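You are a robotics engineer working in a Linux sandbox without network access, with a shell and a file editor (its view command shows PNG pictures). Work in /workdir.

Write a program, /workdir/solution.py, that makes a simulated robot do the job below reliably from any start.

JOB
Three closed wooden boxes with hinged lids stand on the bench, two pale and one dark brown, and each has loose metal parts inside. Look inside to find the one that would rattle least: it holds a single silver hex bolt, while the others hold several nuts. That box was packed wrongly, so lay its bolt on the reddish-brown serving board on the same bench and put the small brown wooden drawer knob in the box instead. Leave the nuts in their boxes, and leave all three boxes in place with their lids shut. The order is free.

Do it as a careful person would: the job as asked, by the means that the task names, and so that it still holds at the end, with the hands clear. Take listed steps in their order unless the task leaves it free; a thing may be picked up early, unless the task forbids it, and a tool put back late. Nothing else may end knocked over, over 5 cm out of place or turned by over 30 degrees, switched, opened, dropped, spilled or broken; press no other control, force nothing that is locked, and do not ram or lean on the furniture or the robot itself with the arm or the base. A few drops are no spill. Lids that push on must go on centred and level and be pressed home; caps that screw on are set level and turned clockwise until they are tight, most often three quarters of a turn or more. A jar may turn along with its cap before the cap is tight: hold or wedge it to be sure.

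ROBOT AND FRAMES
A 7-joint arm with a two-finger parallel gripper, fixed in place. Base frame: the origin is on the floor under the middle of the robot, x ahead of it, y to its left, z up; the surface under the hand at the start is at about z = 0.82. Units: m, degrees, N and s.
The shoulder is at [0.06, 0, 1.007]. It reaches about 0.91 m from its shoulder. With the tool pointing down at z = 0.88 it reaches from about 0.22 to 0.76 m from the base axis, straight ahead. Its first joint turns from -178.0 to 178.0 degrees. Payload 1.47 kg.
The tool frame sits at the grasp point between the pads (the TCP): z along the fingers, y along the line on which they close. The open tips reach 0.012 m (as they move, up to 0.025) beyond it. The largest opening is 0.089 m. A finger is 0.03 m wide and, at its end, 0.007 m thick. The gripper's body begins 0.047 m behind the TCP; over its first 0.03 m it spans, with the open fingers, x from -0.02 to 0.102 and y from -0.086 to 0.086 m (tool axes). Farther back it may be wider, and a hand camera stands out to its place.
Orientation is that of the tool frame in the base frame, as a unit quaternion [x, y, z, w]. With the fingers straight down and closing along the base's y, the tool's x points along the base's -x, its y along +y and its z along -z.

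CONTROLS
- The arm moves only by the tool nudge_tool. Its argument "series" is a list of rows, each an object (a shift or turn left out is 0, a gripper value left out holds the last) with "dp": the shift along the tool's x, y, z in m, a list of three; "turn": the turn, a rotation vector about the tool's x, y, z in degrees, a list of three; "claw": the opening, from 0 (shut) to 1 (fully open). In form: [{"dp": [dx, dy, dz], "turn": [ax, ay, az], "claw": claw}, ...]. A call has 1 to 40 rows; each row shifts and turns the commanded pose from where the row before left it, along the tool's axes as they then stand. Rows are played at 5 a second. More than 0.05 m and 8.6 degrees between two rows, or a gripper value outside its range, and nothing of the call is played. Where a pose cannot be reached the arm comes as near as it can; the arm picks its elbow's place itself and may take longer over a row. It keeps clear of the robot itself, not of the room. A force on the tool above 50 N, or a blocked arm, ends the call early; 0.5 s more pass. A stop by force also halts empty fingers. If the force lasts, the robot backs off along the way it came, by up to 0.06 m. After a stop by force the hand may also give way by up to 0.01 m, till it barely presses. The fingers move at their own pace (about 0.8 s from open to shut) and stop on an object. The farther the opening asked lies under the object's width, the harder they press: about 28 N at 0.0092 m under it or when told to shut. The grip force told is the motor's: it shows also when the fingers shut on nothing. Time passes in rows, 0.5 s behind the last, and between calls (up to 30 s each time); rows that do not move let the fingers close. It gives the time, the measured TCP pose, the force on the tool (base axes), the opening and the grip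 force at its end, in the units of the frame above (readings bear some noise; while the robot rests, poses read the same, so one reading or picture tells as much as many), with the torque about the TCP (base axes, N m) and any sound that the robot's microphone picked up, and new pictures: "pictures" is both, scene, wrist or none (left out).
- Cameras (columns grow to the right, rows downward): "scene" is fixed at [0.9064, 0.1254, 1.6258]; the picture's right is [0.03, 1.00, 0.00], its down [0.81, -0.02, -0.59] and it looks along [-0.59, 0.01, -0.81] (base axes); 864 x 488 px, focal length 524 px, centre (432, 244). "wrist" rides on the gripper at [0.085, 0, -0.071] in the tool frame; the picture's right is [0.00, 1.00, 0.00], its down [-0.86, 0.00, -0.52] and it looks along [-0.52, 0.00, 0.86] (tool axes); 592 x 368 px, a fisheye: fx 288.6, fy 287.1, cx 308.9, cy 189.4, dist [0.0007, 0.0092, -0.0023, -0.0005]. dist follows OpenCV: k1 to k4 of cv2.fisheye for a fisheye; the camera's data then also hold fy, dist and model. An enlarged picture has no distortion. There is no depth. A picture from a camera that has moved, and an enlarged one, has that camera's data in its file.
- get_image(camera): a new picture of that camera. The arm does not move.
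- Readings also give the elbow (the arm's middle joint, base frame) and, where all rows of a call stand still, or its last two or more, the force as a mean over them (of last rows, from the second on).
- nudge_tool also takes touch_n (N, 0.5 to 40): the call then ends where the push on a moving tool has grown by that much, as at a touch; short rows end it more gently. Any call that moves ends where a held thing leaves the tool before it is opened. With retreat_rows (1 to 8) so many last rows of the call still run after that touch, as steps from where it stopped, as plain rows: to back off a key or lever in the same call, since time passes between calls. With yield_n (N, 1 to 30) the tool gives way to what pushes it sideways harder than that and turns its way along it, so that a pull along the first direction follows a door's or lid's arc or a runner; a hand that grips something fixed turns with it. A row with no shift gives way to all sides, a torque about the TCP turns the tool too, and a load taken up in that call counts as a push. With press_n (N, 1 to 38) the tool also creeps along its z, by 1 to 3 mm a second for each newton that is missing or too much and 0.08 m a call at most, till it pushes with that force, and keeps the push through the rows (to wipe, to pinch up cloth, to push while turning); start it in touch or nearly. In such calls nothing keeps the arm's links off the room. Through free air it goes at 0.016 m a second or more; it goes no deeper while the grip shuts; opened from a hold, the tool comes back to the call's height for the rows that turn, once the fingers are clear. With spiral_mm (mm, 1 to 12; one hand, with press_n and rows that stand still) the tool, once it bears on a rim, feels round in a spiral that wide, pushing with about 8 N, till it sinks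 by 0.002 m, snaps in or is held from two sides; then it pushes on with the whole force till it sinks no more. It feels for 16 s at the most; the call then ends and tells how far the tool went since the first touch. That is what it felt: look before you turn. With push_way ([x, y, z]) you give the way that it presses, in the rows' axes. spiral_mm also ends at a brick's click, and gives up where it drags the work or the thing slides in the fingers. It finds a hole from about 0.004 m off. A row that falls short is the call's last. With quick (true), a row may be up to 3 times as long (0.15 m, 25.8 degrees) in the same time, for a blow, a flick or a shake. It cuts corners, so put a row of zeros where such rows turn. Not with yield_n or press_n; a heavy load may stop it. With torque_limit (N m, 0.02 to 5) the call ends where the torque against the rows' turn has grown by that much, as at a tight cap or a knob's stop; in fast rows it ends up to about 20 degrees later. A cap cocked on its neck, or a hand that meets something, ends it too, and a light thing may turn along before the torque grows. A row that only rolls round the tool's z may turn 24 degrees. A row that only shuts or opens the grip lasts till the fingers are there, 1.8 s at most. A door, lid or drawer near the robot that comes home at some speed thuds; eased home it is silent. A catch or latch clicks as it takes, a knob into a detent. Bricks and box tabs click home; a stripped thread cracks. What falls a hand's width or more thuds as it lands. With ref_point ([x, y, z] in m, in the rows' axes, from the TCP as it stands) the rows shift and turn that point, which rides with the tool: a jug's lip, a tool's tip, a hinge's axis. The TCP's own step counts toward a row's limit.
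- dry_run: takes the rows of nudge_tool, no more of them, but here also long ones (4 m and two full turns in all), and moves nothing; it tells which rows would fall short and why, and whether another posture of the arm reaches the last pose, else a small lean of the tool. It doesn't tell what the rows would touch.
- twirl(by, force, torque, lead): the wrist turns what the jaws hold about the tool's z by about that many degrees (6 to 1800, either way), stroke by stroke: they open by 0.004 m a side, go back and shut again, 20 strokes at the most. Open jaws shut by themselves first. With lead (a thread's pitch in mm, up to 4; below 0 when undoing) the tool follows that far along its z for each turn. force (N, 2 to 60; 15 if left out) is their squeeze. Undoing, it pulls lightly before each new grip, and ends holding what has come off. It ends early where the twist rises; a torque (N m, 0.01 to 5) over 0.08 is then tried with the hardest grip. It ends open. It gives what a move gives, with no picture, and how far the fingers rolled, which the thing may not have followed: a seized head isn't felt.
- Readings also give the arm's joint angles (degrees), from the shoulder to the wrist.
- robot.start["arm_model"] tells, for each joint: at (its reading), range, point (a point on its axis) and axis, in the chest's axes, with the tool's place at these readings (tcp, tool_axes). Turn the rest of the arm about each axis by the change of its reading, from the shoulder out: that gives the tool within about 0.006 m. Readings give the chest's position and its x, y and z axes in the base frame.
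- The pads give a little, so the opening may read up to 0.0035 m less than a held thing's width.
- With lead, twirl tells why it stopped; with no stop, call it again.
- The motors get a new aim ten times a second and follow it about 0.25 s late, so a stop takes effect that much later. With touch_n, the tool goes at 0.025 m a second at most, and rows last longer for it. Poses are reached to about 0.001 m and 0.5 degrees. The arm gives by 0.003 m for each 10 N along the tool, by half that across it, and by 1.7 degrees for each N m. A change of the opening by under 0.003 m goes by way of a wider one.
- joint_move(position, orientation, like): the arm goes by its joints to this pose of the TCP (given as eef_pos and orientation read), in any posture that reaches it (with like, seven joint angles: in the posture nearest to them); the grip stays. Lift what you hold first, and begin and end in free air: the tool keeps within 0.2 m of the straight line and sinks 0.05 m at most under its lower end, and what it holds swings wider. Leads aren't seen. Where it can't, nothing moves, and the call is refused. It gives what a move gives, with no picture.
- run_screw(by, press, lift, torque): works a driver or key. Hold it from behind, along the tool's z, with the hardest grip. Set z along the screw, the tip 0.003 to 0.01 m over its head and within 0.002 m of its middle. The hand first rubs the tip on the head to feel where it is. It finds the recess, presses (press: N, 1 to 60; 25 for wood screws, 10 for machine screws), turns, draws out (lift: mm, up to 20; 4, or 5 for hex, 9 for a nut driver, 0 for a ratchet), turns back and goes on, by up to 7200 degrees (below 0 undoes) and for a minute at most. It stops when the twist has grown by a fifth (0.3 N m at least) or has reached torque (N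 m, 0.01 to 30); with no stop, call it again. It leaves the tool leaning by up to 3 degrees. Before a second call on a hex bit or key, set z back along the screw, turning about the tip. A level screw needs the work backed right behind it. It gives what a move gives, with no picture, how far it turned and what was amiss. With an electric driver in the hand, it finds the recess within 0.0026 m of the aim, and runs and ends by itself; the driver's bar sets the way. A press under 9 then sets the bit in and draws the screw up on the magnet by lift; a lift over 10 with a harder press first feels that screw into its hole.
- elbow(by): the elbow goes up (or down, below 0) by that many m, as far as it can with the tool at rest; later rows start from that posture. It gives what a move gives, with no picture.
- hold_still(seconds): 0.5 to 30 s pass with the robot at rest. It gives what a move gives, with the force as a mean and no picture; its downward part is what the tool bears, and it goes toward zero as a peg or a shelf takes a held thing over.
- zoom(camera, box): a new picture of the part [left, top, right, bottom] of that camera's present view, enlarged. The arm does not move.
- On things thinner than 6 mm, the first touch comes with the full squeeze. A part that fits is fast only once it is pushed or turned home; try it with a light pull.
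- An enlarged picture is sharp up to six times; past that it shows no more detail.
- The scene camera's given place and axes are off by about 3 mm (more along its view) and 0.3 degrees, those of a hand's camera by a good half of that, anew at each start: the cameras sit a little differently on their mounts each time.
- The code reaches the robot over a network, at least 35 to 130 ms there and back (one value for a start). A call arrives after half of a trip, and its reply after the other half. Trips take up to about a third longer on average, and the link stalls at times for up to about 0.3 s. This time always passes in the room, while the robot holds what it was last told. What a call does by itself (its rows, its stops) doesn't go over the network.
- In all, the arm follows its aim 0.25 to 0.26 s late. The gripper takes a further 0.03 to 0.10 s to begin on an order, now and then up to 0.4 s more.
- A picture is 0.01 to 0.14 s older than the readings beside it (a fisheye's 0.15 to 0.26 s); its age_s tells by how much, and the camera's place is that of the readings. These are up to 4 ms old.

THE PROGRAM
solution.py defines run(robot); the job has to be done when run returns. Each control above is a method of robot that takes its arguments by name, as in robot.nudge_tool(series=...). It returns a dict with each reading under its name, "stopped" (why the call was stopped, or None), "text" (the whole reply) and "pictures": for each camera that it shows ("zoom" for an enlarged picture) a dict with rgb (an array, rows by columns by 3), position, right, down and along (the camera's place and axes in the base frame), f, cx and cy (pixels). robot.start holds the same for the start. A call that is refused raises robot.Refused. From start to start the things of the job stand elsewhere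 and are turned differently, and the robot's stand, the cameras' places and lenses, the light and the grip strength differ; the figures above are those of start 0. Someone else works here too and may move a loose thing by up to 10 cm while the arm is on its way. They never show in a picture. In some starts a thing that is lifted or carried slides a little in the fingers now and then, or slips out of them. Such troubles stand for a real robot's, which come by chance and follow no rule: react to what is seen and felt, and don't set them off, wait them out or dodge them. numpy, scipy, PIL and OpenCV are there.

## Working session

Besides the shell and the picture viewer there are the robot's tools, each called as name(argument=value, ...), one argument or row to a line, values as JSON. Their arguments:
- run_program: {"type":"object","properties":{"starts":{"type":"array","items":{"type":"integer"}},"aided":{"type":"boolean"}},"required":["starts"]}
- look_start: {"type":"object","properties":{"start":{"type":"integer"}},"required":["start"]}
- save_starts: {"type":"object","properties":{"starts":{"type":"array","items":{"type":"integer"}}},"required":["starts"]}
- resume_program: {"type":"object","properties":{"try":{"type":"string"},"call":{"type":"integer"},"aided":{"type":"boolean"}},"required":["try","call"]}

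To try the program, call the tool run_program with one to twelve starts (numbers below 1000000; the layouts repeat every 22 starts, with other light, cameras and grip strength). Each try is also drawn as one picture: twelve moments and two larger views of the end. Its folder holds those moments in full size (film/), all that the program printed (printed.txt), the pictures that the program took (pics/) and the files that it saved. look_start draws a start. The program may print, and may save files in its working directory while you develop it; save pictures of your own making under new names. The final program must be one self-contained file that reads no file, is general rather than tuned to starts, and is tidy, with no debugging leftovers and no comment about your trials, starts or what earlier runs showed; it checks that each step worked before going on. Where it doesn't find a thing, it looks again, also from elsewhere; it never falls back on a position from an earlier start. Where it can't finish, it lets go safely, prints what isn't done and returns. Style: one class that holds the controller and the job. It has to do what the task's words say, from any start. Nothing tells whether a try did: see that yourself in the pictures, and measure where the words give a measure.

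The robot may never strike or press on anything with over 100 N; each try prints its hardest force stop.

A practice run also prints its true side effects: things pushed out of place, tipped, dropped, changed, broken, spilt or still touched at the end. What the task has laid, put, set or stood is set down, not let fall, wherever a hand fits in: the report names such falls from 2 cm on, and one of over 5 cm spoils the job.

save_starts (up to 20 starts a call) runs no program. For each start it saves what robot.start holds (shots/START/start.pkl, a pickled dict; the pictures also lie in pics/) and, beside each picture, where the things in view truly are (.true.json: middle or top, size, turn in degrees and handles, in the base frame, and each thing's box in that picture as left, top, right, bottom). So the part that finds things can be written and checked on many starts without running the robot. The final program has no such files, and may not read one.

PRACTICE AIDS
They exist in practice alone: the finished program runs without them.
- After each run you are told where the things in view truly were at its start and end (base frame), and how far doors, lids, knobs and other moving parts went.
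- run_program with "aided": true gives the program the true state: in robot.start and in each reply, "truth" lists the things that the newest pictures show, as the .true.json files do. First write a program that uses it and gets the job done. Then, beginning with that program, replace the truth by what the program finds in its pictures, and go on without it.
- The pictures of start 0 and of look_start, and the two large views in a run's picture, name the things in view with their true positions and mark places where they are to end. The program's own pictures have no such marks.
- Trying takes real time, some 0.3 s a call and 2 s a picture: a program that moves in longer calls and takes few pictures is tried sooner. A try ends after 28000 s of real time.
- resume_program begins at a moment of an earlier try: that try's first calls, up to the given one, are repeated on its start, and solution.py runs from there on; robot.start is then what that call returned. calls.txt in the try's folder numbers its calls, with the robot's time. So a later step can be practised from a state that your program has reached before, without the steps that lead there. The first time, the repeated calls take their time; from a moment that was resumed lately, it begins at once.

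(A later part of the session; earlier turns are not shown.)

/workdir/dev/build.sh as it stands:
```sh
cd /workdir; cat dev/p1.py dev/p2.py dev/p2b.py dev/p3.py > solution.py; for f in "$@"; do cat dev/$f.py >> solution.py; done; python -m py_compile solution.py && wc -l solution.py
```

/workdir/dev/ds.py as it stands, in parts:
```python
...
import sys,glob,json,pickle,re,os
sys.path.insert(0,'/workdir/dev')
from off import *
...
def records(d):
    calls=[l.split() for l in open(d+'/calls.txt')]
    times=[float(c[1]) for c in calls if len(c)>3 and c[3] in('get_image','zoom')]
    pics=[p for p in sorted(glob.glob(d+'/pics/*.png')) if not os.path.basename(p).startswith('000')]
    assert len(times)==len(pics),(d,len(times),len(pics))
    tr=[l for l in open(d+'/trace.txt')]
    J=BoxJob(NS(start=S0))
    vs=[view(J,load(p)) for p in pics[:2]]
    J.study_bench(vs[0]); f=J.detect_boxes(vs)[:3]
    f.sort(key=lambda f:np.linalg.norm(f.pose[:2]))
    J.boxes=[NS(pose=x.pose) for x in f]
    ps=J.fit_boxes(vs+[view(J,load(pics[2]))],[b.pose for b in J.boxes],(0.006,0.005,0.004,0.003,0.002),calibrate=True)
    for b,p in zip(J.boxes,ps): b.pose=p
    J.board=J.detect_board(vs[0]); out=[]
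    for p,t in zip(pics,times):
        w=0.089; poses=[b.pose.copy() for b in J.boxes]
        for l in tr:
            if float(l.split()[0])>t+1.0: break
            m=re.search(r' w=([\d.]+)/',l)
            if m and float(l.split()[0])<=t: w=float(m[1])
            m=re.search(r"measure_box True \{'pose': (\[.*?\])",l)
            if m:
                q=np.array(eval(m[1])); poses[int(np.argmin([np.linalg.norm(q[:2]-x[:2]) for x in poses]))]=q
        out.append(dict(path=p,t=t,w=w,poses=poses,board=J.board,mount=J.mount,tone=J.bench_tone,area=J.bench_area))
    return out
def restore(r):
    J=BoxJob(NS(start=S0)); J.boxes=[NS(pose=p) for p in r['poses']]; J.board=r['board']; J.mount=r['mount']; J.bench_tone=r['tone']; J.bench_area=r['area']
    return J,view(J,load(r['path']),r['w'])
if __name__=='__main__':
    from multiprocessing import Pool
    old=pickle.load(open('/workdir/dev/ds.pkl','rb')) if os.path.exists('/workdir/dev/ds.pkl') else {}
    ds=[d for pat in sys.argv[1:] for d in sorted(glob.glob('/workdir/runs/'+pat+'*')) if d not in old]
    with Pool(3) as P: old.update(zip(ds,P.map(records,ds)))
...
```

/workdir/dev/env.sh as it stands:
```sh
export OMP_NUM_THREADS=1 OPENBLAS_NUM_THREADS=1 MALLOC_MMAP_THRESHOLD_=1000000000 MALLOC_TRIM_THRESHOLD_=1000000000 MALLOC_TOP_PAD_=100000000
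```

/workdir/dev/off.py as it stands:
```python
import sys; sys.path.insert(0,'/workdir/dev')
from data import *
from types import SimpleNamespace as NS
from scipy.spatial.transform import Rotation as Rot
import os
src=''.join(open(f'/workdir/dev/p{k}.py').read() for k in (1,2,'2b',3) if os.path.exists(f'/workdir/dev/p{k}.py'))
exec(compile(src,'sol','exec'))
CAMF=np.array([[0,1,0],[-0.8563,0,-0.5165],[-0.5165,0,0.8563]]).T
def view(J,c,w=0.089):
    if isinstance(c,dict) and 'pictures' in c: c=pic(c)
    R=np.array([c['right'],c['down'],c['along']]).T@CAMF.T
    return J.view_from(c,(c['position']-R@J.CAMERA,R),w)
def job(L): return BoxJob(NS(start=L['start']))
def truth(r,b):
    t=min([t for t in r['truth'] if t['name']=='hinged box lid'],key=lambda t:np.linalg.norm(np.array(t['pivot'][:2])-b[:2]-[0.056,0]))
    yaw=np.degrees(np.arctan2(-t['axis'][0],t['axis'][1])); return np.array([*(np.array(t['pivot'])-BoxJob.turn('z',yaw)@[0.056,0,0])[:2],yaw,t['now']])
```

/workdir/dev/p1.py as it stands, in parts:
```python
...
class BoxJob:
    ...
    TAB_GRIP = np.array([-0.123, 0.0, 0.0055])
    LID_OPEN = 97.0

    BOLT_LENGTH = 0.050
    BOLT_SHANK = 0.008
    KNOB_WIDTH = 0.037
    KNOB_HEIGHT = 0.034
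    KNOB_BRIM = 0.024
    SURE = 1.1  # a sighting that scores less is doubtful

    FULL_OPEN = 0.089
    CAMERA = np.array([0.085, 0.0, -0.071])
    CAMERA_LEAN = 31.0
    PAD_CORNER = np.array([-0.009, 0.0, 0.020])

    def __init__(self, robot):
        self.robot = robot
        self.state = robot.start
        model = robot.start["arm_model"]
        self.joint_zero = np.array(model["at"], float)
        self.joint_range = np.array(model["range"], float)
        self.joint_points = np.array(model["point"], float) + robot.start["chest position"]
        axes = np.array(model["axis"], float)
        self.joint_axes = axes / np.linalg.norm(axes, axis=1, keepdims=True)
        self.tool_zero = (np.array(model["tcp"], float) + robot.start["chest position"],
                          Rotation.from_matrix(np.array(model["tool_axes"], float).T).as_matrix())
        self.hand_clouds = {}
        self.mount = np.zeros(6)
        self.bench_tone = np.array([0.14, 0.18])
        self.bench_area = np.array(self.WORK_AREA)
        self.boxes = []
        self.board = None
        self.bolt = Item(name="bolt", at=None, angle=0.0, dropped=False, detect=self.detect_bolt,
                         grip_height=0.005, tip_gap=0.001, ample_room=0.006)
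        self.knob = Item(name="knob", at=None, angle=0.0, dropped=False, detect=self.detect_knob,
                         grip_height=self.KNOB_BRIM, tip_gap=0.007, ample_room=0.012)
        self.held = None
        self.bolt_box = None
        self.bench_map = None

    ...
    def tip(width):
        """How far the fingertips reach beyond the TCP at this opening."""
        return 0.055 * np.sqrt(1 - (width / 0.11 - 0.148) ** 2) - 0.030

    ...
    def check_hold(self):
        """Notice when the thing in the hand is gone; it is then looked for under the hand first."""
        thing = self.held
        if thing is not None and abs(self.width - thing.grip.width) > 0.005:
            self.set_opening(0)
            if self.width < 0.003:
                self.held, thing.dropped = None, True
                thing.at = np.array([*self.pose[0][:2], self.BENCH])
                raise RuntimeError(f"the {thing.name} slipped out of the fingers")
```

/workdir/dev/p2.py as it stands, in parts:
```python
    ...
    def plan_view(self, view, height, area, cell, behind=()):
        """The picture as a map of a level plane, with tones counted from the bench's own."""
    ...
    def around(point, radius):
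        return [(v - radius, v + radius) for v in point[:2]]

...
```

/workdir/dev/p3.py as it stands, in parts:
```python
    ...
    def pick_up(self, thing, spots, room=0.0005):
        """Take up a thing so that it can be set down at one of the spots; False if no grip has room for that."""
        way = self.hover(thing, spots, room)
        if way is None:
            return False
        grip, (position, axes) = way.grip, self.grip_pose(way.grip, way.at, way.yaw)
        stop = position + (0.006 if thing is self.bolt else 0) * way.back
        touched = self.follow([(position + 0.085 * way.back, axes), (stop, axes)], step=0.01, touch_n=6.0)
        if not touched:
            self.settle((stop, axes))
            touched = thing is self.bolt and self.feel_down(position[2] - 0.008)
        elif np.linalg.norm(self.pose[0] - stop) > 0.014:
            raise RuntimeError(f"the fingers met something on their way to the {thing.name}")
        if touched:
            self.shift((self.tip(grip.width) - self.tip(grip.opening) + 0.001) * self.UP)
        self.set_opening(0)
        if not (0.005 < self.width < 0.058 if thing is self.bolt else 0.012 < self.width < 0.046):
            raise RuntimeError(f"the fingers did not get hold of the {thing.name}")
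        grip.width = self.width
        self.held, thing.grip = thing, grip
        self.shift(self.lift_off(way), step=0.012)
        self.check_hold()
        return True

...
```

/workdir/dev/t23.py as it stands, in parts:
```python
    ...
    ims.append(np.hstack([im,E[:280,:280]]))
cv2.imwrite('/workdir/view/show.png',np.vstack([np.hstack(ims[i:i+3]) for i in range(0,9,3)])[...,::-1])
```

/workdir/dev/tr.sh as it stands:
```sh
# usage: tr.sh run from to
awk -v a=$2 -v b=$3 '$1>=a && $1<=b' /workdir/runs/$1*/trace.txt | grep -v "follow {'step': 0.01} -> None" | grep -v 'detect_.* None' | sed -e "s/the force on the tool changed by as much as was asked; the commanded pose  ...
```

run_program(
  starts=[59,1,2,4,5,9],
)

```text
start 59: the program ran to its end; ended at 448 s after 232 calls; force stops 0; side effects: none; picture: runs/020_start59/film.png
truly, at the start (base frame, m): hinged box lid middle [0.419, 0.32, 0.886], turned to -0.0 degrees (shut 0.0, open 100.0); serving board middle [0.445, 0.106, 0.828], turned -82.0 degrees; drawer knob middle [0.669, 0.343, 0.837], turned -90.0 degrees; serving board middle [0.533, -0.11, 0.828], turned -71.0 degrees; third bench vice jaw middle [0.296, -0.01, 0.788], slid to 0.006 (shut 0.0, open 0.06); third bench vice handle middle [0.248, -0.01, 0.78], turned to 540.0 degrees (shut 0.0, open 5400.0); hinged box middle [0.42, 0.32, 0.85], turned -90.0 degrees
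truly, at the end (base frame, m): hinged box lid middle [0.418, 0.322, 0.886], turned to -0.0 degrees (shut 0.0, open 100.0); hex bolt middle [0.421, 0.105, 0.841], turned -90.0 degrees; serving board middle [0.445, 0.106, 0.828], turned -82.0 degrees; hinged box middle [0.42, 0.322, 0.85], turned -90.0 degrees; hinged box lid middle [0.418, 0.54, 0.886], turned to -0.0 degrees (shut 0.0, open 100.0); hinged box lid middle [0.616, 0.487, 0.886], turned to -0.0 degrees (shut 0.0, open 100.0); hinged box middle [0.42, 0.54, 0.85], turned -90.0 degrees; third bench vice jaw middle [0.296, -0.01, 0.788], slid to 0.006 (shut 0.0, open 0.06); hinged box middle [0.618, 0.487, 0.85], turned -89.0 degrees
truly, parts that move: hinged box lid turns from 0 (shut) to 100 (open) degrees: -0 at the start, -0 to 97.5 on the way, -0 at the end; third bench vice jaw slides from 0 (shut) to 60 (open) mm: 6 at the start, 6 to 6 on the way, 6 at the end; third bench vice handle turns from 0 (shut) to 5400 (open) degrees: 540 at the start, 540 to 540 on the way, 540 at the end; hinged box lid turns from 0 (shut) to 100 (open) degrees: -0 at the start, -0 to -0 on the way, -0 at the end; hinged box lid turns from 0 (shut) to 100 (open) degrees: -0 at the start, -0 to -0 on the way, -0 at the end; hinged box lid turns from 0 (shut) to 100 (open) degrees: -0 at the start, -0 to -0 on the way, -0 at the end; hinged box lid turns from 0 (shut) to 100 (open) degrees: -0 at the start, -0 to -0 on the way, -0 at the end; hinged box lid turns from 0 (shut) to 100 (open) degrees: 97 at the start, 97 to 97 on the way, 97 at the end
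dropped bolt [0.42  0.172 0.939]
Trouble: the bolt slipped out of the fingers
dropped knob [0.642 0.212 0.884]
Trouble: the knob slipped out of the fingers
Trouble: the knob slipped out of the fingers
Trouble: the knob slipped out of the fingers
Trouble: the fingers met something on their way to the knob
Trouble: the knob slipped out of the fingers
The job is done.
t 448.1 wall 523

start 1: the program ran to its end; ended at 330 s after 191 calls; force stops 0; side effects: none; picture: runs/020_start1/film.png
truly, at the start (base frame, m): hinged box lid middle [0.468, 0.32, 0.886], turned to -0.0 degrees (shut 0.0, open 100.0); serving board middle [0.584, 0.089, 0.828], turned -105.0 degrees; drawer knob middle [0.596, 0.276, 0.837], turned -116.0 degrees
truly, at the end (base frame, m): hinged box lid middle [0.467, 0.323, 0.886], turned to -0.0 degrees (shut 0.0, open 100.0); hex bolt middle [0.558, 0.095, 0.841], turned -119.0 degrees; serving board middle [0.584, 0.089, 0.828], turned -105.0 degrees; hinged box middle [0.469, 0.323, 0.85], turned -91.0 degrees; hinged box lid middle [0.465, 0.54, 0.886], turned to -0.0 degrees (shut 0.0, open 100.0); third bench vice jaw middle [0.346, -0.01, 0.788], slid to 0.006 (shut 0.0, open 0.06); hinged box middle [0.466, 0.54, 0.85], turned -89.0 degrees; hinged box lid middle [0.664, 0.488, 0.886], turned to -0.0 degrees (shut 0.0, open 100.0); third bench vice handle middle [0.298, -0.01, 0.78], turned to 540.0 degrees (shut 0.0, open 5400.0)
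truly, parts that move: hinged box lid turns from 0 (shut) to 100 (open) degrees: -0 at the start, -0 to 99 on the way, -0 at the end; hinged box lid turns from 0 (shut) to 100 (open) degrees: -0 at the start, -0 to -0 on the way, -0 at the end; hinged box lid turns from 0 (shut) to 100 (open) degrees: -0 at the start, -0 to -0 on the way, -0 at the end; hinged box lid turns from 0 (shut) to 100 (open) degrees: -0 at the start, -0 to -0 on the way, -0 at the end; third bench vice jaw slides from 0 (shut) to 60 (open) mm: 6 at the start, 6 to 6 on the way, 6 at the end; third bench vice handle turns from 0 (shut) to 5400 (open) degrees: 540 at the start, 540 to 540 on the way, 540 at the end; hinged box lid turns from 0 (shut) to 100 (open) degrees: 96.2 at the start, 96.2 to 96.3 on the way, 96.3 at the end; hinged box lid turns from 0 (shut) to 100 (open) degrees: -0 at the start, -0 to -0 on the way, -0 at the end
dropped bolt [0.515 0.144 0.92 ]
Trouble: the bolt slipped out of the fingers
dropped knob [0.419 0.207 0.943]
Trouble: the knob slipped out of the fingers
The job is done.
t 329.7 wall 401

start 2: the program ran to its end; ended at 292 s after 161 calls; force stops 0; side effects: hex bolt was let fall 5 cm into its place; picture: runs/020_start2/film.png
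truly, at the start (base frame, m): hinged box lid middle [0.419, 0.27, 0.886], turned to -0.0 degrees (shut 0.0, open 100.0); serving board middle [0.489, 0.084, 0.828], turned -72.0 degrees; drawer knob middle [0.68, 0.05, 0.837], turned -28.0 degrees; third bench vice jaw middle [0.296, -0.06, 0.788], slid to 0.006 (shut 0.0, open 0.06); serving board middle [0.533, -0.16, 0.828], turned -71.0 degrees
truly, at the end (base frame, m): hinged box lid middle [0.42, 0.266, 0.886], turned to -0.0 degrees (shut 0.0, open 100.0); hex bolt middle [0.467, 0.079, 0.841], turned -149.0 degrees; serving board middle [0.489, 0.084, 0.828], turned -72.0 degrees; hinged box middle [0.421, 0.266, 0.85], turned -89.0 degrees; hinged box lid middle [0.417, 0.49, 0.886], turned to -0.0 degrees (shut 0.0, open 100.0); hinged box lid middle [0.62, 0.437, 0.886], turned to -0.0 degrees (shut 0.0, open 100.0); hinged box middle [0.419, 0.491, 0.85], turned -89.0 degrees; hinged box middle [0.622, 0.437, 0.85], turned -89.0 degrees
truly, parts that move: hinged box lid turns from 0 (shut) to 100 (open) degrees: -0 at the start, -0 to 96.8 on the way, 96.8 at the end; third bench vice jaw slides from 0 (shut) to 60 (open) mm: 6 at the start, 6 to 6 on the way, 6 at the end; hinged box lid turns from 0 (shut) to 100 (open) degrees: -0 at the start, -0 to -0 on the way, -0 at the end; hinged box lid turns from 0 (shut) to 100 (open) degrees: -0 at the start, -0 to -0 on the way, -0 at the end; hinged box lid turns from 0 (shut) to 100 (open) degrees: -0 at the start, -0 to -0 on the way, -0 at the end; third bench vice handle turns from 0 (shut) to 5400 (open) degrees: 540 at the start, 540 to 540 on the way, 540 at the end; hinged box lid turns from 0 (shut) to 100 (open) degrees: -0 at the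 start, -0 to -0 on the way, -0 at the end; hinged box lid turns from 0 (shut) to 100 (open) degrees: 96.6 at the start, 96.6 to 96.6 on the way, 96.6 at the end
dropped bolt [0.458 0.087 0.9  ]
Trouble: the bolt slipped out of the fingers
dropped knob [0.494 0.078 0.906]
Trouble: the knob slipped out of the fingers
The job is done.
t 291.6 wall 373

start 4: the program ran to its end; ended at 349 s after 176 calls; force stops 0; side effects: none; picture: runs/020_start4/film.png
truly, at the start (base frame, m): hinged box lid middle [0.518, 0.27, 0.886], turned to -0.0 degrees (shut 0.0, open 100.0); serving board middle [0.619, 0.056, 0.828], turned 94.0 degrees; drawer knob middle [0.791, 0.281, 0.837], turned 140.0 degrees; hinged box middle [0.52, 0.27, 0.85], turned -90.0 degrees; hinged box lid middle [0.518, 0.49, 0.886], turned to -0.0 degrees (shut 0.0, open 100.0)
truly, at the end (base frame, m): hinged box lid middle [0.523, 0.269, 0.886], turned to -0.0 degrees (shut 0.0, open 100.0); hex bolt middle [0.642, 0.058, 0.841], turned -121.0 degrees; serving board middle [0.619, 0.056, 0.828], turned 94.0 degrees; hinged box middle [0.525, 0.269, 0.85], turned -91.0 degrees; hinged box lid middle [0.519, 0.488, 0.886], turned to -0.0 degrees (shut 0.0, open 100.0); hinged box middle [0.521, 0.488, 0.85], turned -91.0 degrees; hinged box lid middle [0.715, 0.44, 0.886], turned to -0.0 degrees (shut 0.0, open 100.0)
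truly, parts that move: hinged box lid turns from 0 (shut) to 100 (open) degrees: -0 at the start, -0 to -0 on the way, -0 at the end; hinged box lid turns from 0 (shut) to 100 (open) degrees: -0 at the start, -0 to -0 on the way, -0 at the end; hinged box lid turns from 0 (shut) to 100 (open) degrees: -0 at the start, -0 to -0 on the way, -0 at the end; third bench vice jaw slides from 0 (shut) to 60 (open) mm: 6 at the start, 6 to 6 on the way, 6 at the end; third bench vice handle turns from 0 (shut) to 5400 (open) degrees: 540 at the start, 540 to 540 on the way, 540 at the end; hinged box lid turns from 0 (shut) to 100 (open) degrees: 97 at the start, 96.9 to 97 on the way, 96.9 at the end; hinged box lid turns from 0 (shut) to 100 (open) degrees: -0 at the start, -0 to -0 on the way, -0 at the end; hinged box lid turns from 0 (shut) to 100 (open) degrees: 97.6 at the start, 97.6 to 97.7 on the way, 97.7 at the end
dropped bolt [0.633 0.062 0.894]
Trouble: the bolt slipped out of the fingers
dropped knob [0.511 0.132 0.907]
Trouble: the knob slipped out of the fingers
The job is done.
t 349.1 wall 429

start 5: the program ran to its end; ended at 383 s after 212 calls; force stops 0; side effects: none; picture: runs/020_start5/film.png
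truly, at the start (base frame, m): hinged box lid middle [0.419, 0.27, 0.886], turned to -0.0 degrees (shut 0.0, open 100.0); serving board middle [0.547, 0.041, 0.828], turned -92.0 degrees; drawer knob middle [0.512, 0.292, 0.837], turned 166.0 degrees; hinged box middle [0.42, 0.27, 0.85], turned -90.0 degrees; third bench vice jaw middle [0.296, -0.06, 0.788], slid to 0.006 (shut 0.0, open 0.06)
truly, at the end (base frame, m): hinged box lid middle [0.42, 0.271, 0.886], turned to -0.0 degrees (shut 0.0, open 100.0); hex bolt middle [0.523, 0.04, 0.841], turned -118.0 degrees; serving board middle [0.547, 0.041, 0.828], turned -92.0 degrees; hinged box middle [0.421, 0.271, 0.85], turned -90.0 degrees; hinged box lid middle [0.421, 0.489, 0.886], turned to -0.0 degrees (shut 0.0, open 100.0); hinged box lid middle [0.618, 0.442, 0.886], turned to -0.0 degrees (shut 0.0, open 100.0); hinged box middle [0.422, 0.489, 0.85], turned -89.0 degrees; hinged box middle [0.62, 0.442, 0.85], turned -89.0 degrees
truly, parts that move: hinged box lid turns from 0 (shut) to 100 (open) degrees: -0 at the start, -0 to 97.2 on the way, -0 at the end; third bench vice jaw slides from 0 (shut) to 60 (open) mm: 6 at the start, 6 to 6 on the way, 6 at the end; hinged box lid turns from 0 (shut) to 100 (open) degrees: -0 at the start, -0 to -0 on the way, -0 at the end; hinged box lid turns from 0 (shut) to 100 (open) degrees: -0 at the start, -0 to -0 on the way, -0 at the end; hinged box lid turns from 0 (shut) to 100 (open) degrees: -0 at the start, -0 to -0 on the way, -0 at the end; third bench vice handle turns from 0 (shut) to 5400 (open) degrees: 540 at the start, 540 to 540 on the way, 540 at the end; hinged box lid turns from 0 (shut) to 100 (open) degrees: 95.9 at the start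, 95.9 to 95.9 on the way, 95.9 at the end; hinged box lid turns from 0 (shut) to 100 (open) degrees: 95.8 at the start, 95.8 to 95.8 on the way, 95.8 at the end
dropped bolt [0.48  0.076 0.914]
Trouble: the bolt slipped out of the fingers
dropped knob [0.565 0.261 0.885]
Trouble: the knob slipped out of the fingers
The job is done.
t 382.6 wall 471

start 9: the program ran to its end; ended at 358 s after 178 calls; force stops 0; side effects: none; picture: runs/020_start9/film.png
truly, at the start (base frame, m): hinged box lid middle [0.519, 0.27, 0.886], turned to -0.0 degrees (shut 0.0, open 100.0); serving board middle [0.685, 0.046, 0.828], turned 90.0 degrees; drawer knob middle [0.671, 0.305, 0.837], turned -29.0 degrees; hinged box lid middle [0.519, 0.49, 0.886], turned to -0.0 degrees (shut 0.0, open 100.0); hinged box middle [0.52, 0.49, 0.85], turned -90.0 degrees
truly, at the end (base frame, m): hinged box lid middle [0.52, 0.271, 0.886], turned to -0.0 degrees (shut 0.0, open 100.0); hex bolt middle [0.707, 0.048, 0.841], turned -178.0 degrees; serving board middle [0.685, 0.046, 0.828], turned 90.0 degrees; hinged box middle [0.522, 0.271, 0.85], turned -90.0 degrees; hinged box lid middle [0.518, 0.49, 0.886], turned to -0.0 degrees (shut 0.0, open 100.0); hinged box middle [0.52, 0.49, 0.85], turned -90.0 degrees; hinged box lid middle [0.714, 0.439, 0.886], turned to -0.0 degrees (shut 0.0, open 100.0)
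truly, parts that move: hinged box lid turns from 0 (shut) to 100 (open) degrees: -0 at the start, -0 to -0 on the way, 0 at the end; hinged box lid turns from 0 (shut) to 100 (open) degrees: -0 at the start, -0 to -0 on the way, -0 at the end; hinged box lid turns from 0 (shut) to 100 (open) degrees: -0 at the start, -0 to 96.6 on the way, 96.5 at the end; third bench vice jaw slides from 0 (shut) to 60 (open) mm: 6 at the start, 6 to 6 on the way, 6 at the end; third bench vice handle turns from 0 (shut) to 5400 (open) degrees: 540 at the start, 540 to 540 on the way, 540 at the end; hinged box lid turns from 0 (shut) to 100 (open) degrees: 96.4 at the start, 96.4 to 96.4 on the way, 96.4 at the end; hinged box lid turns from 0 (shut) to 100 (open) degrees: -0 at the start, -0 to -0 on the way, -0 at the end; hinged box lid turns from 0 (shut) to 100 (open) degrees: 97 at the start, 96.9 to 97 on the way, 96.9 at the end
dropped bolt [0.51  0.12  0.945]
Trouble: the bolt slipped out of the fingers
dropped knob [0.683 0.101 0.901]
Trouble: the knob slipped out of the fingers
The job is done.
t 358.1 wall 447
```

```bash
cd /workdir && grep -n "carry_over\|choose_grip" runs/020_start2/trace.txt | cut -c1-220; sh dev/tr.sh 020_start2 140 200 200 | grep -v route; echo; sh dev/tr.sh 020_start59 215 420 200 | grep -v "route\|measure_box\|detect_" | sed 's/ J=.*//'
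```

```text
76: 122.2   145 choose_grip {'grip': {'yaw': 361.6029, 'lean': 0, 'width': 0.05, 'opening': 0.064, 'foot': [0.0, 0.0, 0.0234]}, 'at': [0.4199, 0.2671, 0.828], 'yaw': 361.6029, 'gap': 0.006}
98: 150.5   178 choose_grip {'grip': {'yaw': -49.8139, 'lean': 0, 'width': 0.05, 'opening': 0.064, 'foot': [0.0, 0.0, 0.0234]}, 'at': [0.4526, 0.0854, 0.836], 'yaw': -49.8139, 'gap': 0.006}
112: 165.3   191 carry_over {'grip': {'yaw': -49.8139, 'lean': 0, 'width': 0.0504, 'opening': 0.064, 'foot': [0.0, 0.0, 0.0234]}, 'at': [0.4679, 0.0783, 0.836], 'yaw': -60, 'gap': 0.006}
131: 186.2   219 choose_grip {'grip': {'yaw': 330.0, 'lean': 0, 'width': 0.037, 'opening': 0.062, 'foot': [0.0, 0.0, 0.031]}, 'at': [0.68, 0.049, 0.82], 'yaw': 330.0, 'gap': 0.012}
160: 235.3   309 choose_grip {'grip': {'yaw': 330.0, 'lean': 0, 'width': 0.037, 'opening': 0.062, 'foot': [0.0, 0.0, 0.031]}, 'at': [0.515, -0.0336, 0.82], 'yaw': 330.0, 'gap': 0.012}
171: 250.7   326 carry_over {'grip': {'yaw': 330.0, 'lean': 0, 'width': 0.0342, 'opening': 0.062, 'foot': [0.0, 0.0, 0.031]}, 'at': [0.4149, 0.2674, 0.828], 'yaw': 0, 'gap': 0.012}
142.3 follow {step:0.045} p=[0.4435,0.101,0.918] F=[0.7,-0.7,-0.6] w=0.0501/27.4 J=[25,-11,-10,137,-2,53,-148] err=[-0.2 1.4 0.8]
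144.9 set_opening {} p=[0.4585,0.087,0.9001] F=[-0.3,-0.5,-0.1] w=0.0/22.2 J=[24,-7,-11,136,-2,50,-151] 
145.9 set_opening {} p=[0.4585,0.087,0.9001] F=[-0.4,0.0,-0.9] w=0.0/22.7 J=[24,-7,-11,136,-2,50,-151] 
147.0 set_opening {} p=[0.4585,0.087,0.9001] F=[0.1,0.2,0.1] w=0.014/0.1 J=[24,-7,-11,136,-2,50,-151] 
149.6 follow {} p=[0.4912,0.038,1.0359] F=[0.0,0.3,0.1] w=0.0888/0.1 J=[14,2,-21,104,21,90,-130] err=[ 0.3 -0.5 0.2]
150.5 detect_board {at:[0.4679,0.0783,0.836],whole:True}
150.5 detect_bolt {at:[0.4526,0.0854,0.836],angle:-139.8139,score:1.3674}
150.5 detect_bolt {at:[0.417,0.1333,0.82],angle:-160.6758,score:1.119}
150.5 spot True {name:bolt,at:[0.4526,0.0854,0.836],angle:-139.8139,grip:{yaw:361.6029,lean:0,width:0.0502,opening:0.064,foot:[0.0,0.0,0.0234]}}
150.5 choose_grip {grip:{yaw:-49.8139,lean:0,width:0.05,opening:0.064,foot:[0.0,0.0,0.0234]},at:[0.4526,0.0854,0.836],yaw:-49.8139,gap:0.006}
152.6 follow {} p=[0.4533,0.0861,0.9598] F=[-0.4,-0.8,0.9] w=0.0637/0.3 J=[22,-12,-9,131,-2,61,-116] err=[0.7 0.7 0.4]
152.6 detect_bolt {at:[0.453,0.0857,0.836],angle:-140.847,score:1.3427}
152.6 spot True {name:bolt,at:[0.453,0.0857,0.836],angle:-140.847,grip:{yaw:361.6029,lean:0,width:0.0502,opening:0.064,foot:[0.0,0.0,0.0234]}}
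157.3 follow {touch_n:6.0} p=[0.4512,0.0845,0.8653] F=[0.5,0.1,0.4] w=0.0637/0.0 J=[22,-4,-9,140,-1,44,-116] err=[-1.8 -1.2 -0.1]
158.1 follow {} p=[0.453,0.0863,0.8649] F=[-0.4,-0.2,-0.1] w=0.0637/0.1 J=[22,-4,-9,140,-1,44,-116] err=[ 0. 0.6 -0.5]
160.7 follow {touch_n:3.0} -> stopped in row 10:TOUCH p=[0.4534,0.0864,0.8563] F=[0.2,0.0,1.0] w=0.0637/0.0 J=[22,-3,-9,140,-1,43,-116] err=[0.4 0.1 4.9]
161.5 follow {} p=[0.453,0.0865,0.8604] F=[0.2,-0.2,0.4] w=0.0637/0.1 J=[22,-4,-9,140,-1,44,-116] err=[-0.4 0.1 0.3]
162.9 set_opening {} p=[0.4535,0.0865,0.8606] F=[0.1,-0.2,-0.3] w=0.0504/27.4 J=[22,-3,-9,140,-1,44,-116] 
164.0 follow {} p=[0.4531,0.0863,0.8908] F=[0.6,-0.1,-0.2] w=0.0504/26.9 J=[21,-7,-9,138,-2,49,-116] err=[-0.4 -0.2 0.2]
165.3 follow {} p=[0.4683,0.0783,0.8889] F=[0.2,0.0,0.0] w=0.0504/28.0 J=[20,-4,-9,135,-1,49,-108] err=[ 0.4 0. -0.5]
165.3 carry_over {grip:{yaw:-49.8139,lean:0,width:0.0504,opening:0.064,foot:[0.0,0.0,0.0234]},at:[0.4679,0.0783,0.836],yaw:-60,gap:0.006}
165.3 board_below True
166.7 follow {touch_n:5.0} p=[0.4675,0.0783,0.8695] F=[0.2,0.7,0.4] w=0.0504/27.9 J=[20,-2,-9,137,-1,45,-109] err=[-0.4 0. 0.1]
169.2 follow {touch_n:3.0} -> stopped in row 10:TOUCH p=[0.4674,0.0783,0.8605] F=[-0.5,-0.3,0.2] w=0.0504/27.6 J=[20,-1,-9,138,0,44,-109] err=[-0.1 0. 9.1]
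170.4 set_opening {} p=[0.4674,0.0784,0.8605] F=[0.0,-0.8,-0.1] w=0.062/0.0 J=[20,-1,-9,138,0,44,-109] 
172.6 follow {} p=[0.468,0.0779,0.9503] F=[1.3,-0.1,-0.5] w=0.062/0.0 J=[20,-10,-9,130,-2,59,-108] err=[ 0.6 -0.5 -0.2]
175.0 follow {} p=[0.4678,0.0316,1.0361] F=[0.0,-0.2,-0.7] w=0.0888/0.1 J=[13,-13,-20,121,21,75,-103] err=[-0.1 0.3 0.4]
175.9 detect_board {at:[0.4667,0.078,0.836],whole:True}
175.9 detect_bolt {at:[0.4677,0.0778,0.836],angle:-149.7972,score:1.344}
175.9 spot True {name:bolt,at:[0.4677,0.0778,0.836],angle:-149.7972,grip:{yaw:-49.8139,lean:0,width:0.0504,opening:0.064,foot:[0.0,0.0,0.0234]}}
180.0 follow {} p=[0.4481,0.267,1.0293] F=[-0.3,0.1,0.3] w=0.0888/0.1 J=[34,-2,1,108,0,73,-146] err=[ 1.2 -0.6 0.3]
180.0 measure_box True {pose:[0.4256,0.2674,1.2139,96.5467]}
185.4 follow {} p=[0.6749,0.0075,0.98] F=[-0.3,-0.9,0.7] w=0.0888/0.0 J=[6,33,-22,74,36,83,-110] err=[-0.1 0.5 0.3]
186.2 detect_knob {at:[0.68,0.049,0.82],angle:0.0,score:1.6277}
186.2 spot True {name:knob,at:[0.68,0.049,0.82],angle:0.0}
186.2 choose_grip {grip:{yaw:330.0,lean:0,width:0.037,opening:0.062,foot:[0.0,0.0,0.031]},at:[0.68,0.049,0.82],yaw:330.0,gap:0.012}
190.0 follow {} p=[0.6797,0.0489,0.9511] F=[-0.1,0.1,0.9] w=0.0622/0.0 J=[18,32,-18,77,10,72,-151] err=[-0.3 -0.1 0.1]
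190.9 detect_knob {at:[0.682,0.049,0.82],angle:0.0,score:1.3602}
190.9 spot True {name:knob,at:[0.682,0.049,0.82],angle:0.0}
195.7 follow {touch_n:6.0} p=[0.6798,0.0496,0.8522] F=[0.6,0.7,0.1] w=0.0622/0.0 J=[17,37,-16,86,11,59,-152] err=[-0.2 0.6 1.2]
197.1 set_opening {} p=[0.6798,0.0495,0.852] F=[-0.3,0.0,1.1] w=0.0359/27.9 J=[17,37,-16,86,11,59,-152] 
198.2 follow {} p=[0.6803,0.0486,0.8823] F=[0.2,0.4,-1.0] w=0.0359/27.3 J=[16,35,-16,84,10,63,-152] err=[ 0.5 -0.9 0.3]

215.4 follow {} p=[0.6696,0.3368,0.8834] F=[0.1,0.1,-0.5] w=0.0359/27.9
225.9 follow {step:0.045} p=[0.6468,0.2264,0.885] F=[-1.2,0.1,-0.2] w=0.0359/28.0
228.3 set_opening {} p=[0.6425,0.2114,0.884] F=[-0.1,0.4,0.0] w=0.0/22.8
229.3 set_opening {} p=[0.6425,0.2114,0.884] F=[0.3,0.8,-0.5] w=0.0/22.3
230.5 set_opening {} p=[0.6425,0.2114,0.884] F=[-0.5,-0.4,0.0] w=0.0141/0.1
240.1 follow {} p=[0.4432,0.3207,1.0287] F=[-0.6,-0.2,-0.9] w=0.0889/0.0
249.6 follow {} p=[0.6426,0.164,0.9797] F=[-0.2,0.1,0.4] w=0.0889/0.1
249.6 spot False {name:knob,at:[0.6425,0.2114,0.82],angle:0.0,grip:{yaw:90.0,lean:8,width:0.0359,opening:0.062,foot:[0.0033,0.0,0.0329]}}
253.5 follow {} p=[0.64,0.2472,0.9802] F=[0.3,-0.5,-0.9] w=0.0889/0.0
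253.5 spot True {name:knob,at:[0.6374,0.2976,0.82],angle:0.0,grip:{yaw:90.0,lean:8,width:0.0359,opening:0.062,foot:[0.0033,0.0,0.0329]}}
253.5 choose_grip {grip:{yaw:330.0,lean:0,width:0.037,opening:0.062,foot:[0.0,0.0,0.031]},at:[0.6374,0.2976,0.82],yaw:330.0,gap:0.012}
256.9 follow {} p=[0.6371,0.2979,0.9504] F=[-0.1,0.7,0.0] w=0.062/0.0
256.9 spot True {name:knob,at:[0.6324,0.3016,0.82],angle:0.0,grip:{yaw:90.0,lean:8,width:0.0359,opening:0.062,foot:[0.0033,0.0,0.0329]}}
261.9 follow {touch_n:6.0} p=[0.6379,0.2974,0.8519] F=[-0.2,-0.1,0.1] w=0.062/0.1
263.3 set_opening {} p=[0.6379,0.2974,0.8521] F=[0.1,-0.7,0.4] w=0.0374/28.3
264.5 follow {} p=[0.6374,0.2973,0.8816] F=[1.6,-0.4,0.0] w=0.0374/27.8
267.6 follow {} -> stopped in row 11:the held thing left the tool; the commanded pose is now the measured one p=[0.5267,0.1547,0.9121] F=[0.6,0.0,0.0] w=0.0001/15.5
268.6 set_opening {} p=[0.5266,0.1547,0.911] F=[0.5,-0.7,0.1] w=0.0001/15.1
269.8 set_opening {} p=[0.5266,0.1547,0.911] F=[-0.6,-0.5,-0.1] w=0.0139/0.1
276.8 follow {} p=[0.4194,0.2186,1.1402] F=[-0.1,-0.6,-0.1] w=0.0888/0.1
280.1 follow {} p=[0.4446,0.3223,1.0288] F=[1.1,-0.6,0.0] w=0.0888/0.0
287.8 follow {} p=[0.5514,0.1151,0.9803] F=[0.6,0.2,0.2] w=0.0888/0.0
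288.6 follow {} p=[0.5494,0.1142,0.9803] F=[-0.3,0.0,-0.2] w=0.0888/0.1
288.6 spot False {name:knob,at:[0.5266,0.1547,0.82],angle:0.0,grip:{yaw:330.0,lean:0,width:0.0374,opening:0.062,foot:[0.0,0.0,0.031]}}
292.7 follow {} p=[0.6228,0.1529,0.9791] F=[0.1,-0.6,0.3] w=0.0888/0.1
292.7 spot True {name:knob,at:[0.629,0.2029,0.82],angle:0.0,grip:{yaw:330.0,lean:0,width:0.0374,opening:0.062,foot:[0.0,0.0,0.031]}}
292.7 choose_grip {grip:{yaw:330.0,lean:0,width:0.037,opening:0.062,foot:[0.0,0.0,0.031]},at:[0.629,0.2029,0.82],yaw:330.0,gap:0.012}
296.4 follow {} p=[0.6289,0.202,0.9515] F=[-0.3,-0.3,0.5] w=0.0619/0.1
296.4 spot True {name:knob,at:[0.624,0.2059,0.82],angle:0.0,grip:{yaw:330.0,lean:0,width:0.0374,opening:0.062,foot:[0.0,0.0,0.031]}}
301.5 follow {touch_n:6.0} p=[0.6296,0.2024,0.8512] F=[-0.3,0.2,0.5] w=0.0619/0.0
303.4 set_opening {} p=[0.6295,0.2024,0.8513] F=[0.8,0.3,-0.1] w=0.0365/28.3
304.6 follow {} p=[0.6295,0.2028,0.8817] F=[-0.7,0.9,0.8] w=0.026/0.2
305.6 set_opening {} p=[0.6294,0.2028,0.8808] F=[0.5,0.5,-0.1] w=0.0/22.5
306.8 set_opening {} p=[0.6294,0.2028,0.8808] F=[0.2,-1.3,-0.1] w=0.0138/0.1
311.8 follow {} p=[0.4212,0.2204,1.1403] F=[0.4,-0.7,-1.1] w=0.0887/0.0
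315.1 follow {} p=[0.4446,0.3209,1.0298] F=[0.3,0.3,0.4] w=0.0887/0.1
322.3 follow {} p=[0.6512,0.162,0.9783] F=[-0.3,0.4,-0.5] w=0.0887/0.1
323.1 follow {} p=[0.6535,0.1621,0.9799] F=[-0.4,-1.0,0.9] w=0.0887/0.0
323.1 spot True {name:knob,at:[0.6314,0.1978,0.82],angle:0.0,grip:{yaw:330.0,lean:0,width:0.0365,opening:0.062,foot:[0.0,0.0,0.031]}}
323.1 choose_grip {grip:{yaw:330.0,lean:0,width:0.037,opening:0.062,foot:[0.0,0.0,0.031]},at:[0.6314,0.1978,0.82],yaw:330.0,gap:0.012}
325.6 follow {} p=[0.6313,0.1979,0.9514] F=[0.1,0.6,0.9] w=0.0619/0.1
325.6 spot True {name:knob,at:[0.6244,0.2018,0.82],angle:0.0,grip:{yaw:330.0,lean:0,width:0.0365,opening:0.062,foot:[0.0,0.0,0.031]}}
330.2 follow {touch_n:6.0} -> stopped in row 10:TOUCH p=[0.6327,0.1993,0.874] F=[-0.4,-0.1,-0.2] w=0.0619/0.0
334.9 follow {} p=[0.4192,0.2206,1.14] F=[1.2,-0.2,0.6] w=0.0889/0.1
337.4 follow {} p=[0.4444,0.3216,1.0276] F=[0.0,-0.1,0.5] w=0.0889/0.2
339.1 follow {} p=[0.4442,0.3215,1.03] F=[-1.1,-0.8,-0.8] w=0.0889/0.1
347.6 follow {} p=[0.6482,0.1634,0.979] F=[0.4,-0.2,0.7] w=0.0889/0.1
349.2 follow {} p=[0.6477,0.161,0.9793] F=[-0.3,0.0,0.1] w=0.0889/0.0
349.2 spot False {name:knob,at:[0.6244,0.2018,0.82],angle:0.0,grip:{yaw:330.0,lean:0,width:0.0365,opening:0.062,foot:[0.0,0.0,0.031]}}
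353.4 follow {} p=[0.6739,0.1794,0.98] F=[0.2,-0.2,-1.5] w=0.0889/0.0
353.4 spot True {name:knob,at:[0.6766,0.2284,0.82],angle:0.0,grip:{yaw:330.0,lean:0,width:0.0365,opening:0.062,foot:[0.0,0.0,0.031]}}
353.4 choose_grip {grip:{yaw:330.0,lean:0,width:0.037,opening:0.062,foot:[0.0,0.0,0.031]},at:[0.6766,0.2284,0.82],yaw:330.0,gap:0.012}
356.8 follow {} p=[0.6764,0.2276,0.9513] F=[0.2,-1.1,0.0] w=0.062/0.0
356.8 spot True {name:knob,at:[0.6706,0.2314,0.82],angle:0.0,grip:{yaw:330.0,lean:0,width:0.0365,opening:0.062,foot:[0.0,0.0,0.031]}}
361.8 follow {touch_n:6.0} p=[0.6774,0.2287,0.8508] F=[0.0,0.1,-0.3] w=0.062/0.1
363.4 set_opening {} p=[0.6774,0.2288,0.8513] F=[1.6,-0.1,0.2] w=0.0362/27.9
364.8 follow {} p=[0.6771,0.2283,0.8811] F=[-0.3,-0.9,0.7] w=0.0221/1.2
365.7 set_opening {} p=[0.6772,0.2282,0.8811] F=[0.3,0.0,0.6] w=0.0001/20.7
366.9 set_opening {} p=[0.6772,0.2283,0.8811] F=[-0.6,-0.2,0.6] w=0.014/0.0
371.4 follow {} p=[0.4194,0.2196,1.1398] F=[-0.5,0.1,1.2] w=0.0887/0.2
374.1 follow {} p=[0.4452,0.322,1.0305] F=[0.3,0.0,0.2] w=0.0887/0.1
375.8 follow {} p=[0.4443,0.3226,1.0287] F=[-0.9,-0.8,-0.2] w=0.0887/0.1
383.6 follow {} p=[0.6767,0.1797,0.9803] F=[-0.4,0.2,1.0] w=0.0887/0.1
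383.6 spot True {name:knob,at:[0.6782,0.2262,0.82],angle:0.0,grip:{yaw:330.0,lean:0,width:0.0362,opening:0.062,foot:[0.0,0.0,0.031]}}
383.6 choose_grip {grip:{yaw:330.0,lean:0,width:0.037,opening:0.062,foot:[0.0,0.0,0.031]},at:[0.6782,0.2262,0.82],yaw:330.0,gap:0.012}
387.8 follow {} p=[0.6781,0.2262,0.9501] F=[0.3,0.3,-0.3] w=0.0619/0.1
387.8 spot True {name:knob,at:[0.6732,0.2302,0.82],angle:0.0,grip:{yaw:330.0,lean:0,width:0.0362,opening:0.062,foot:[0.0,0.0,0.031]}}
392.8 follow {touch_n:6.0} p=[0.6777,0.2266,0.852] F=[0.4,0.1,0.3] w=0.0619/0.1
394.2 set_opening {} p=[0.6775,0.2265,0.8515] F=[0.3,-1.0,0.1] w=0.0365/27.9
395.5 follow {} p=[0.6783,0.2259,0.8816] F=[-0.8,-0.2,0.1] w=0.036/27.0
400.7 follow {} p=[0.4137,0.3225,0.9359] F=[-0.6,0.8,-0.1] w=0.036/27.1
401.6 carry_over {grip:{yaw:330.0,lean:0,width:0.0365,opening:0.062,foot:[0.0,0.0,0.031]},at:[0.4144,0.3215,0.828],yaw:0,gap:0.012}
405.0 follow {touch_n:5.0} p=[0.4155,0.3226,0.8686] F=[-0.1,0.4,-0.8] w=0.036/27.0
407.6 follow {touch_n:3.0} -> stopped in row 10:TOUCH p=[0.4154,0.3223,0.8591] F=[-1.1,0.1,0.9] w=0.036/27.3
408.8 set_opening {} p=[0.4153,0.3224,0.859] F=[0.7,-0.4,0.0] w=0.0477/0.0
411.0 follow {} p=[0.4152,0.322,0.9492] F=[0.4,-0.2,-0.7] w=0.0477/0.0
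412.4 follow {} p=[0.4446,0.3219,1.0282] F=[-1.4,0.1,-0.6] w=0.0888/0.1
413.3 spot True {name:knob,at:[0.4144,0.3225,0.828],angle:0.0,grip:{yaw:330.0,lean:0,width:0.0365,opening:0.062,foot:[0.0,0.0,0.031]}}
414.9 follow {} p=[0.4445,0.322,1.0288] F=[-0.6,-0.6,0.5] w=0.0888/0.0
417.4 follow {} p=[0.4708,0.3211,1.0562] F=[0.6,0.5,0.6] w=0.0548/0.0
```

```bash
cd /workdir && . dev/env.sh && cat > dev/t29.py <<'E'
import sys; sys.path.insert(0,'/workdir/dev')
from ds import *
# top views of the knob before each grip, with the closing line and the outcome
def grips(d):
    R=records(d); tr=open(d+'/trace.txt').read().split('\n'); out=[]
    for i,l in enumerate(tr):
        if ' choose_grip {' in l and "'width': 0.037" in l:
            t=float(l.split()[0]); w=eval(l[l.index('{'):].replace('np.float64',''))
            nxt=[]
            for m in tr[i+1:]:
                if ' choose_grip' in m or ' carry_over' in m: nxt.append(m); break
                nxt.append(m)
            ws=[float(re.search(r' w=([\d.]+)/',m)[1]) for m in nxt if ' w=' in m and float(re.search(r' w=[\d.]+/([\d.]+)',m)[1])>0.15+0*t and float(re.search(r' w=([\d.]+)/',m)[1])<0.046]
            if not ws: continue
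            r=[r for r in R if r['t']<=t+0.6 and 'zoom' in r['path']][-1]; J,v=restore(r)
            g=J.plan_view(v,w['at'][2]+0.02,J.around(w['at'],0.04),0.0005)
            out.append(dict(d=d,t=t,way=w,ws=ws,ok=' carry_over' in nxt[-1],im=np.clip(g.colour-6,0,255).astype(np.uint8)[:160,:160],r=r))
    return out
if __name__=='__main__':
    from multiprocessing import Pool
    with Pool(2) as P: res=sum(P.map(grips,[d for p in sys.argv[1:] for d in sorted(glob.glob('/workdir/runs/'+p+'*'))],chunksize=1),[])
    pickle.dump(res,open('/tmp/grips.pkl','wb'))
    W=8; im=np.zeros((162*((len(res)+W-1)//W),162*W,3),np.uint8)
    for k,c in enumerate(res):
        t=np.ascontiguousarray(c['im']); a=np.radians(c['way']['yaw']+90); u=np.array([np.sin(a),np.cos(a)])
        for s in (-1,1): cv2.line(t,tuple((80+s*52*u).astype(int).tolist()),tuple((80+s*72*u).astype(int).tolist()),(0,200,0) if c['ok'] else (255,0,0),3)
        cv2.putText(t,f"{k} {c['d'].split('/')[-1].replace('start','')} {c['t']:.0f}",(0,12),0,0.42,(0,0,255),1)
        cv2.putText(t,' '.join(f'{1000*x:.1f}' for x in c['ws'][:4]),(0,155),0,0.42,(0,0,255),1)
        im[k//W*162:k//W*162+160,k%W*162:k%W*162+160]=t
    cv2.imwrite('/workdir/view/show.png',im[...,::-1]); print(len(res))
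E
time python dev/t29.py 020 018 016
```

```text
36
real	0m19.623s
user	0m29.900s
sys	0m1.885s
```

View /workdir/view/show.png

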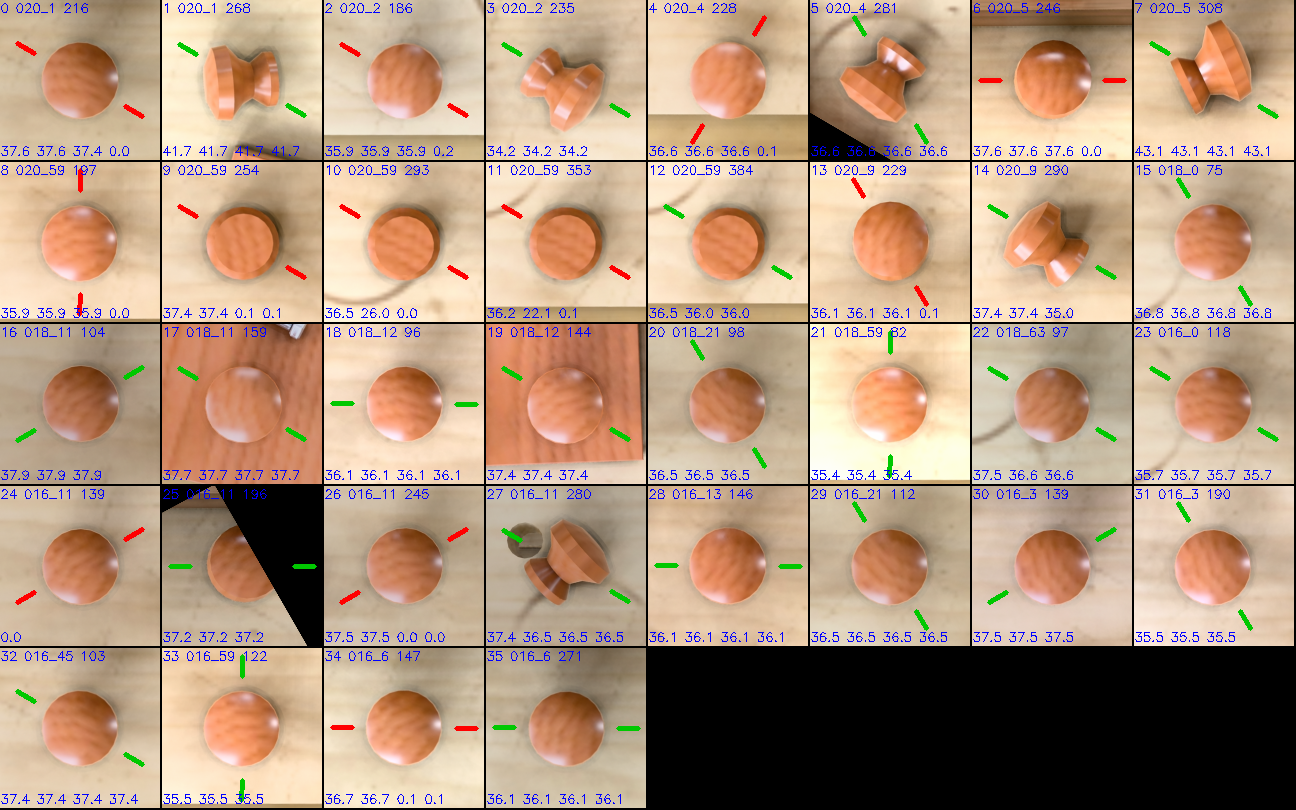

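```bash
cd /workdir && . dev/env.sh && python - <<'E'
s=open('dev/p1.py').read()
s=s.replace('''    SURE = 1.1''','''    GRAZE = 0.001  # the fingertips' gap to the ground in a grip that is felt for
    SURE = 1.1''')
s=s.replace("grip_height=0.005, tip_gap=0.001,","grip_height=0.005, tip_gap=self.GRAZE,")
s=s.replace('''        """Notice when the thing in the hand is gone; it is then looked for under the hand first."""''',
'''        """Notice when the thing in the hand is gone. It may then lie any way up, so the next grip goes all the way down."""''')
s=s.replace("self.held, thing.dropped = None, True","self.held, thing.dropped, thing.tip_gap = None, True, self.GRAZE")
open('dev/p1.py','w').write(s)
s=open('dev/p3.py').read()
s=s.replace("        stop = position + (0.006 if thing is self.bolt else 0) * way.back\n","        by_feel = thing.tip_gap == self.GRAZE\n        stop = position + (0.006 if by_feel else 0) * way.back\n")
s=s.replace("touched = thing is self.bolt and self.feel_down","touched = by_feel and self.feel_down")
s=s.replace("self.tip(grip.opening) + 0.001) * self.UP","self.tip(grip.opening) + self.GRAZE) * self.UP")
open('dev/p3.py','w').write(s)
E
echo '{"reverse": true, "drop": {"bolt": [[0.05,0.9]], "knob": [[0.05,0.9]]}, "seed": 5}' > dev/plan.json; sh dev/build.sh tail inject
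```

```text
1462 solution.py
```

run_program(
  starts=[59],
)

```text
start 59: the program ran to its end; ended at 309 s after 167 calls; force stops 0; side effects: none; picture: runs/021_start59/film.png
truly, at the start (base frame, m): hinged box lid middle [0.419, 0.32, 0.886], turned to -0.0 degrees (shut 0.0, open 100.0); serving board middle [0.445, 0.106, 0.828], turned -82.0 degrees; drawer knob middle [0.669, 0.343, 0.837], turned -90.0 degrees; serving board middle [0.533, -0.11, 0.828], turned -71.0 degrees; third bench vice jaw middle [0.296, -0.01, 0.788], slid to 0.006 (shut 0.0, open 0.06); third bench vice handle middle [0.248, -0.01, 0.78], turned to 540.0 degrees (shut 0.0, open 5400.0); hinged box middle [0.42, 0.32, 0.85], turned -90.0 degrees
truly, at the end (base frame, m): hinged box lid middle [0.422, 0.319, 0.886], turned to -0.0 degrees (shut 0.0, open 100.0); hex bolt middle [0.421, 0.109, 0.841], turned -90.0 degrees; serving board middle [0.445, 0.106, 0.828], turned -82.0 degrees; hinged box middle [0.423, 0.319, 0.85], turned -90.0 degrees; hinged box lid middle [0.42, 0.539, 0.886], turned to -0.0 degrees (shut 0.0, open 100.0); hinged box lid middle [0.618, 0.488, 0.886], turned to -0.0 degrees (shut 0.0, open 100.0); hinged box middle [0.422, 0.539, 0.85], turned -90.0 degrees; third bench vice jaw middle [0.296, -0.01, 0.788], slid to 0.006 (shut 0.0, open 0.06); hinged box middle [0.619, 0.488, 0.85], turned -89.0 degrees
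truly, parts that move: hinged box lid turns from 0 (shut) to 100 (open) degrees: -0 at the start, -0 to 100 on the way, -0 at the end; third bench vice jaw slides from 0 (shut) to 60 (open) mm: 6 at the start, 6 to 6 on the way, 6 at the end; third bench vice handle turns from 0 (shut) to 5400 (open) degrees: 540 at the start, 540 to 540 on the way, 540 at the end; hinged box lid turns from 0 (shut) to 100 (open) degrees: -0 at the start, -0 to -0 on the way, -0 at the end; hinged box lid turns from 0 (shut) to 100 (open) degrees: -0 at the start, -0 to -0 on the way, -0 at the end; hinged box lid turns from 0 (shut) to 100 (open) degrees: -0 at the start, -0 to -0 on the way, -0 at the end; hinged box lid turns from 0 (shut) to 100 (open) degrees: -0 at the start, -0 to -0 on the way, -0 at the end; hinged box lid turns from 0 (shut) to 100 (open) degrees: 97.2 at the start, 97.2 to 97.2 on the way, 97.2 at the end
dropped bolt [0.421 0.165 0.934]
Trouble: the bolt slipped out of the fingers
dropped knob [0.663 0.207 0.884]
Trouble: the knob slipped out of the fingers
The job is done.
t 308.5 wall 341
```

```bash
cd /workdir && echo '{"drop": {"knob": [[0.1,1.0],[0.1,1.0]]}, "seed": 7}' > dev/plan.json
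```

```text
(no output)
```

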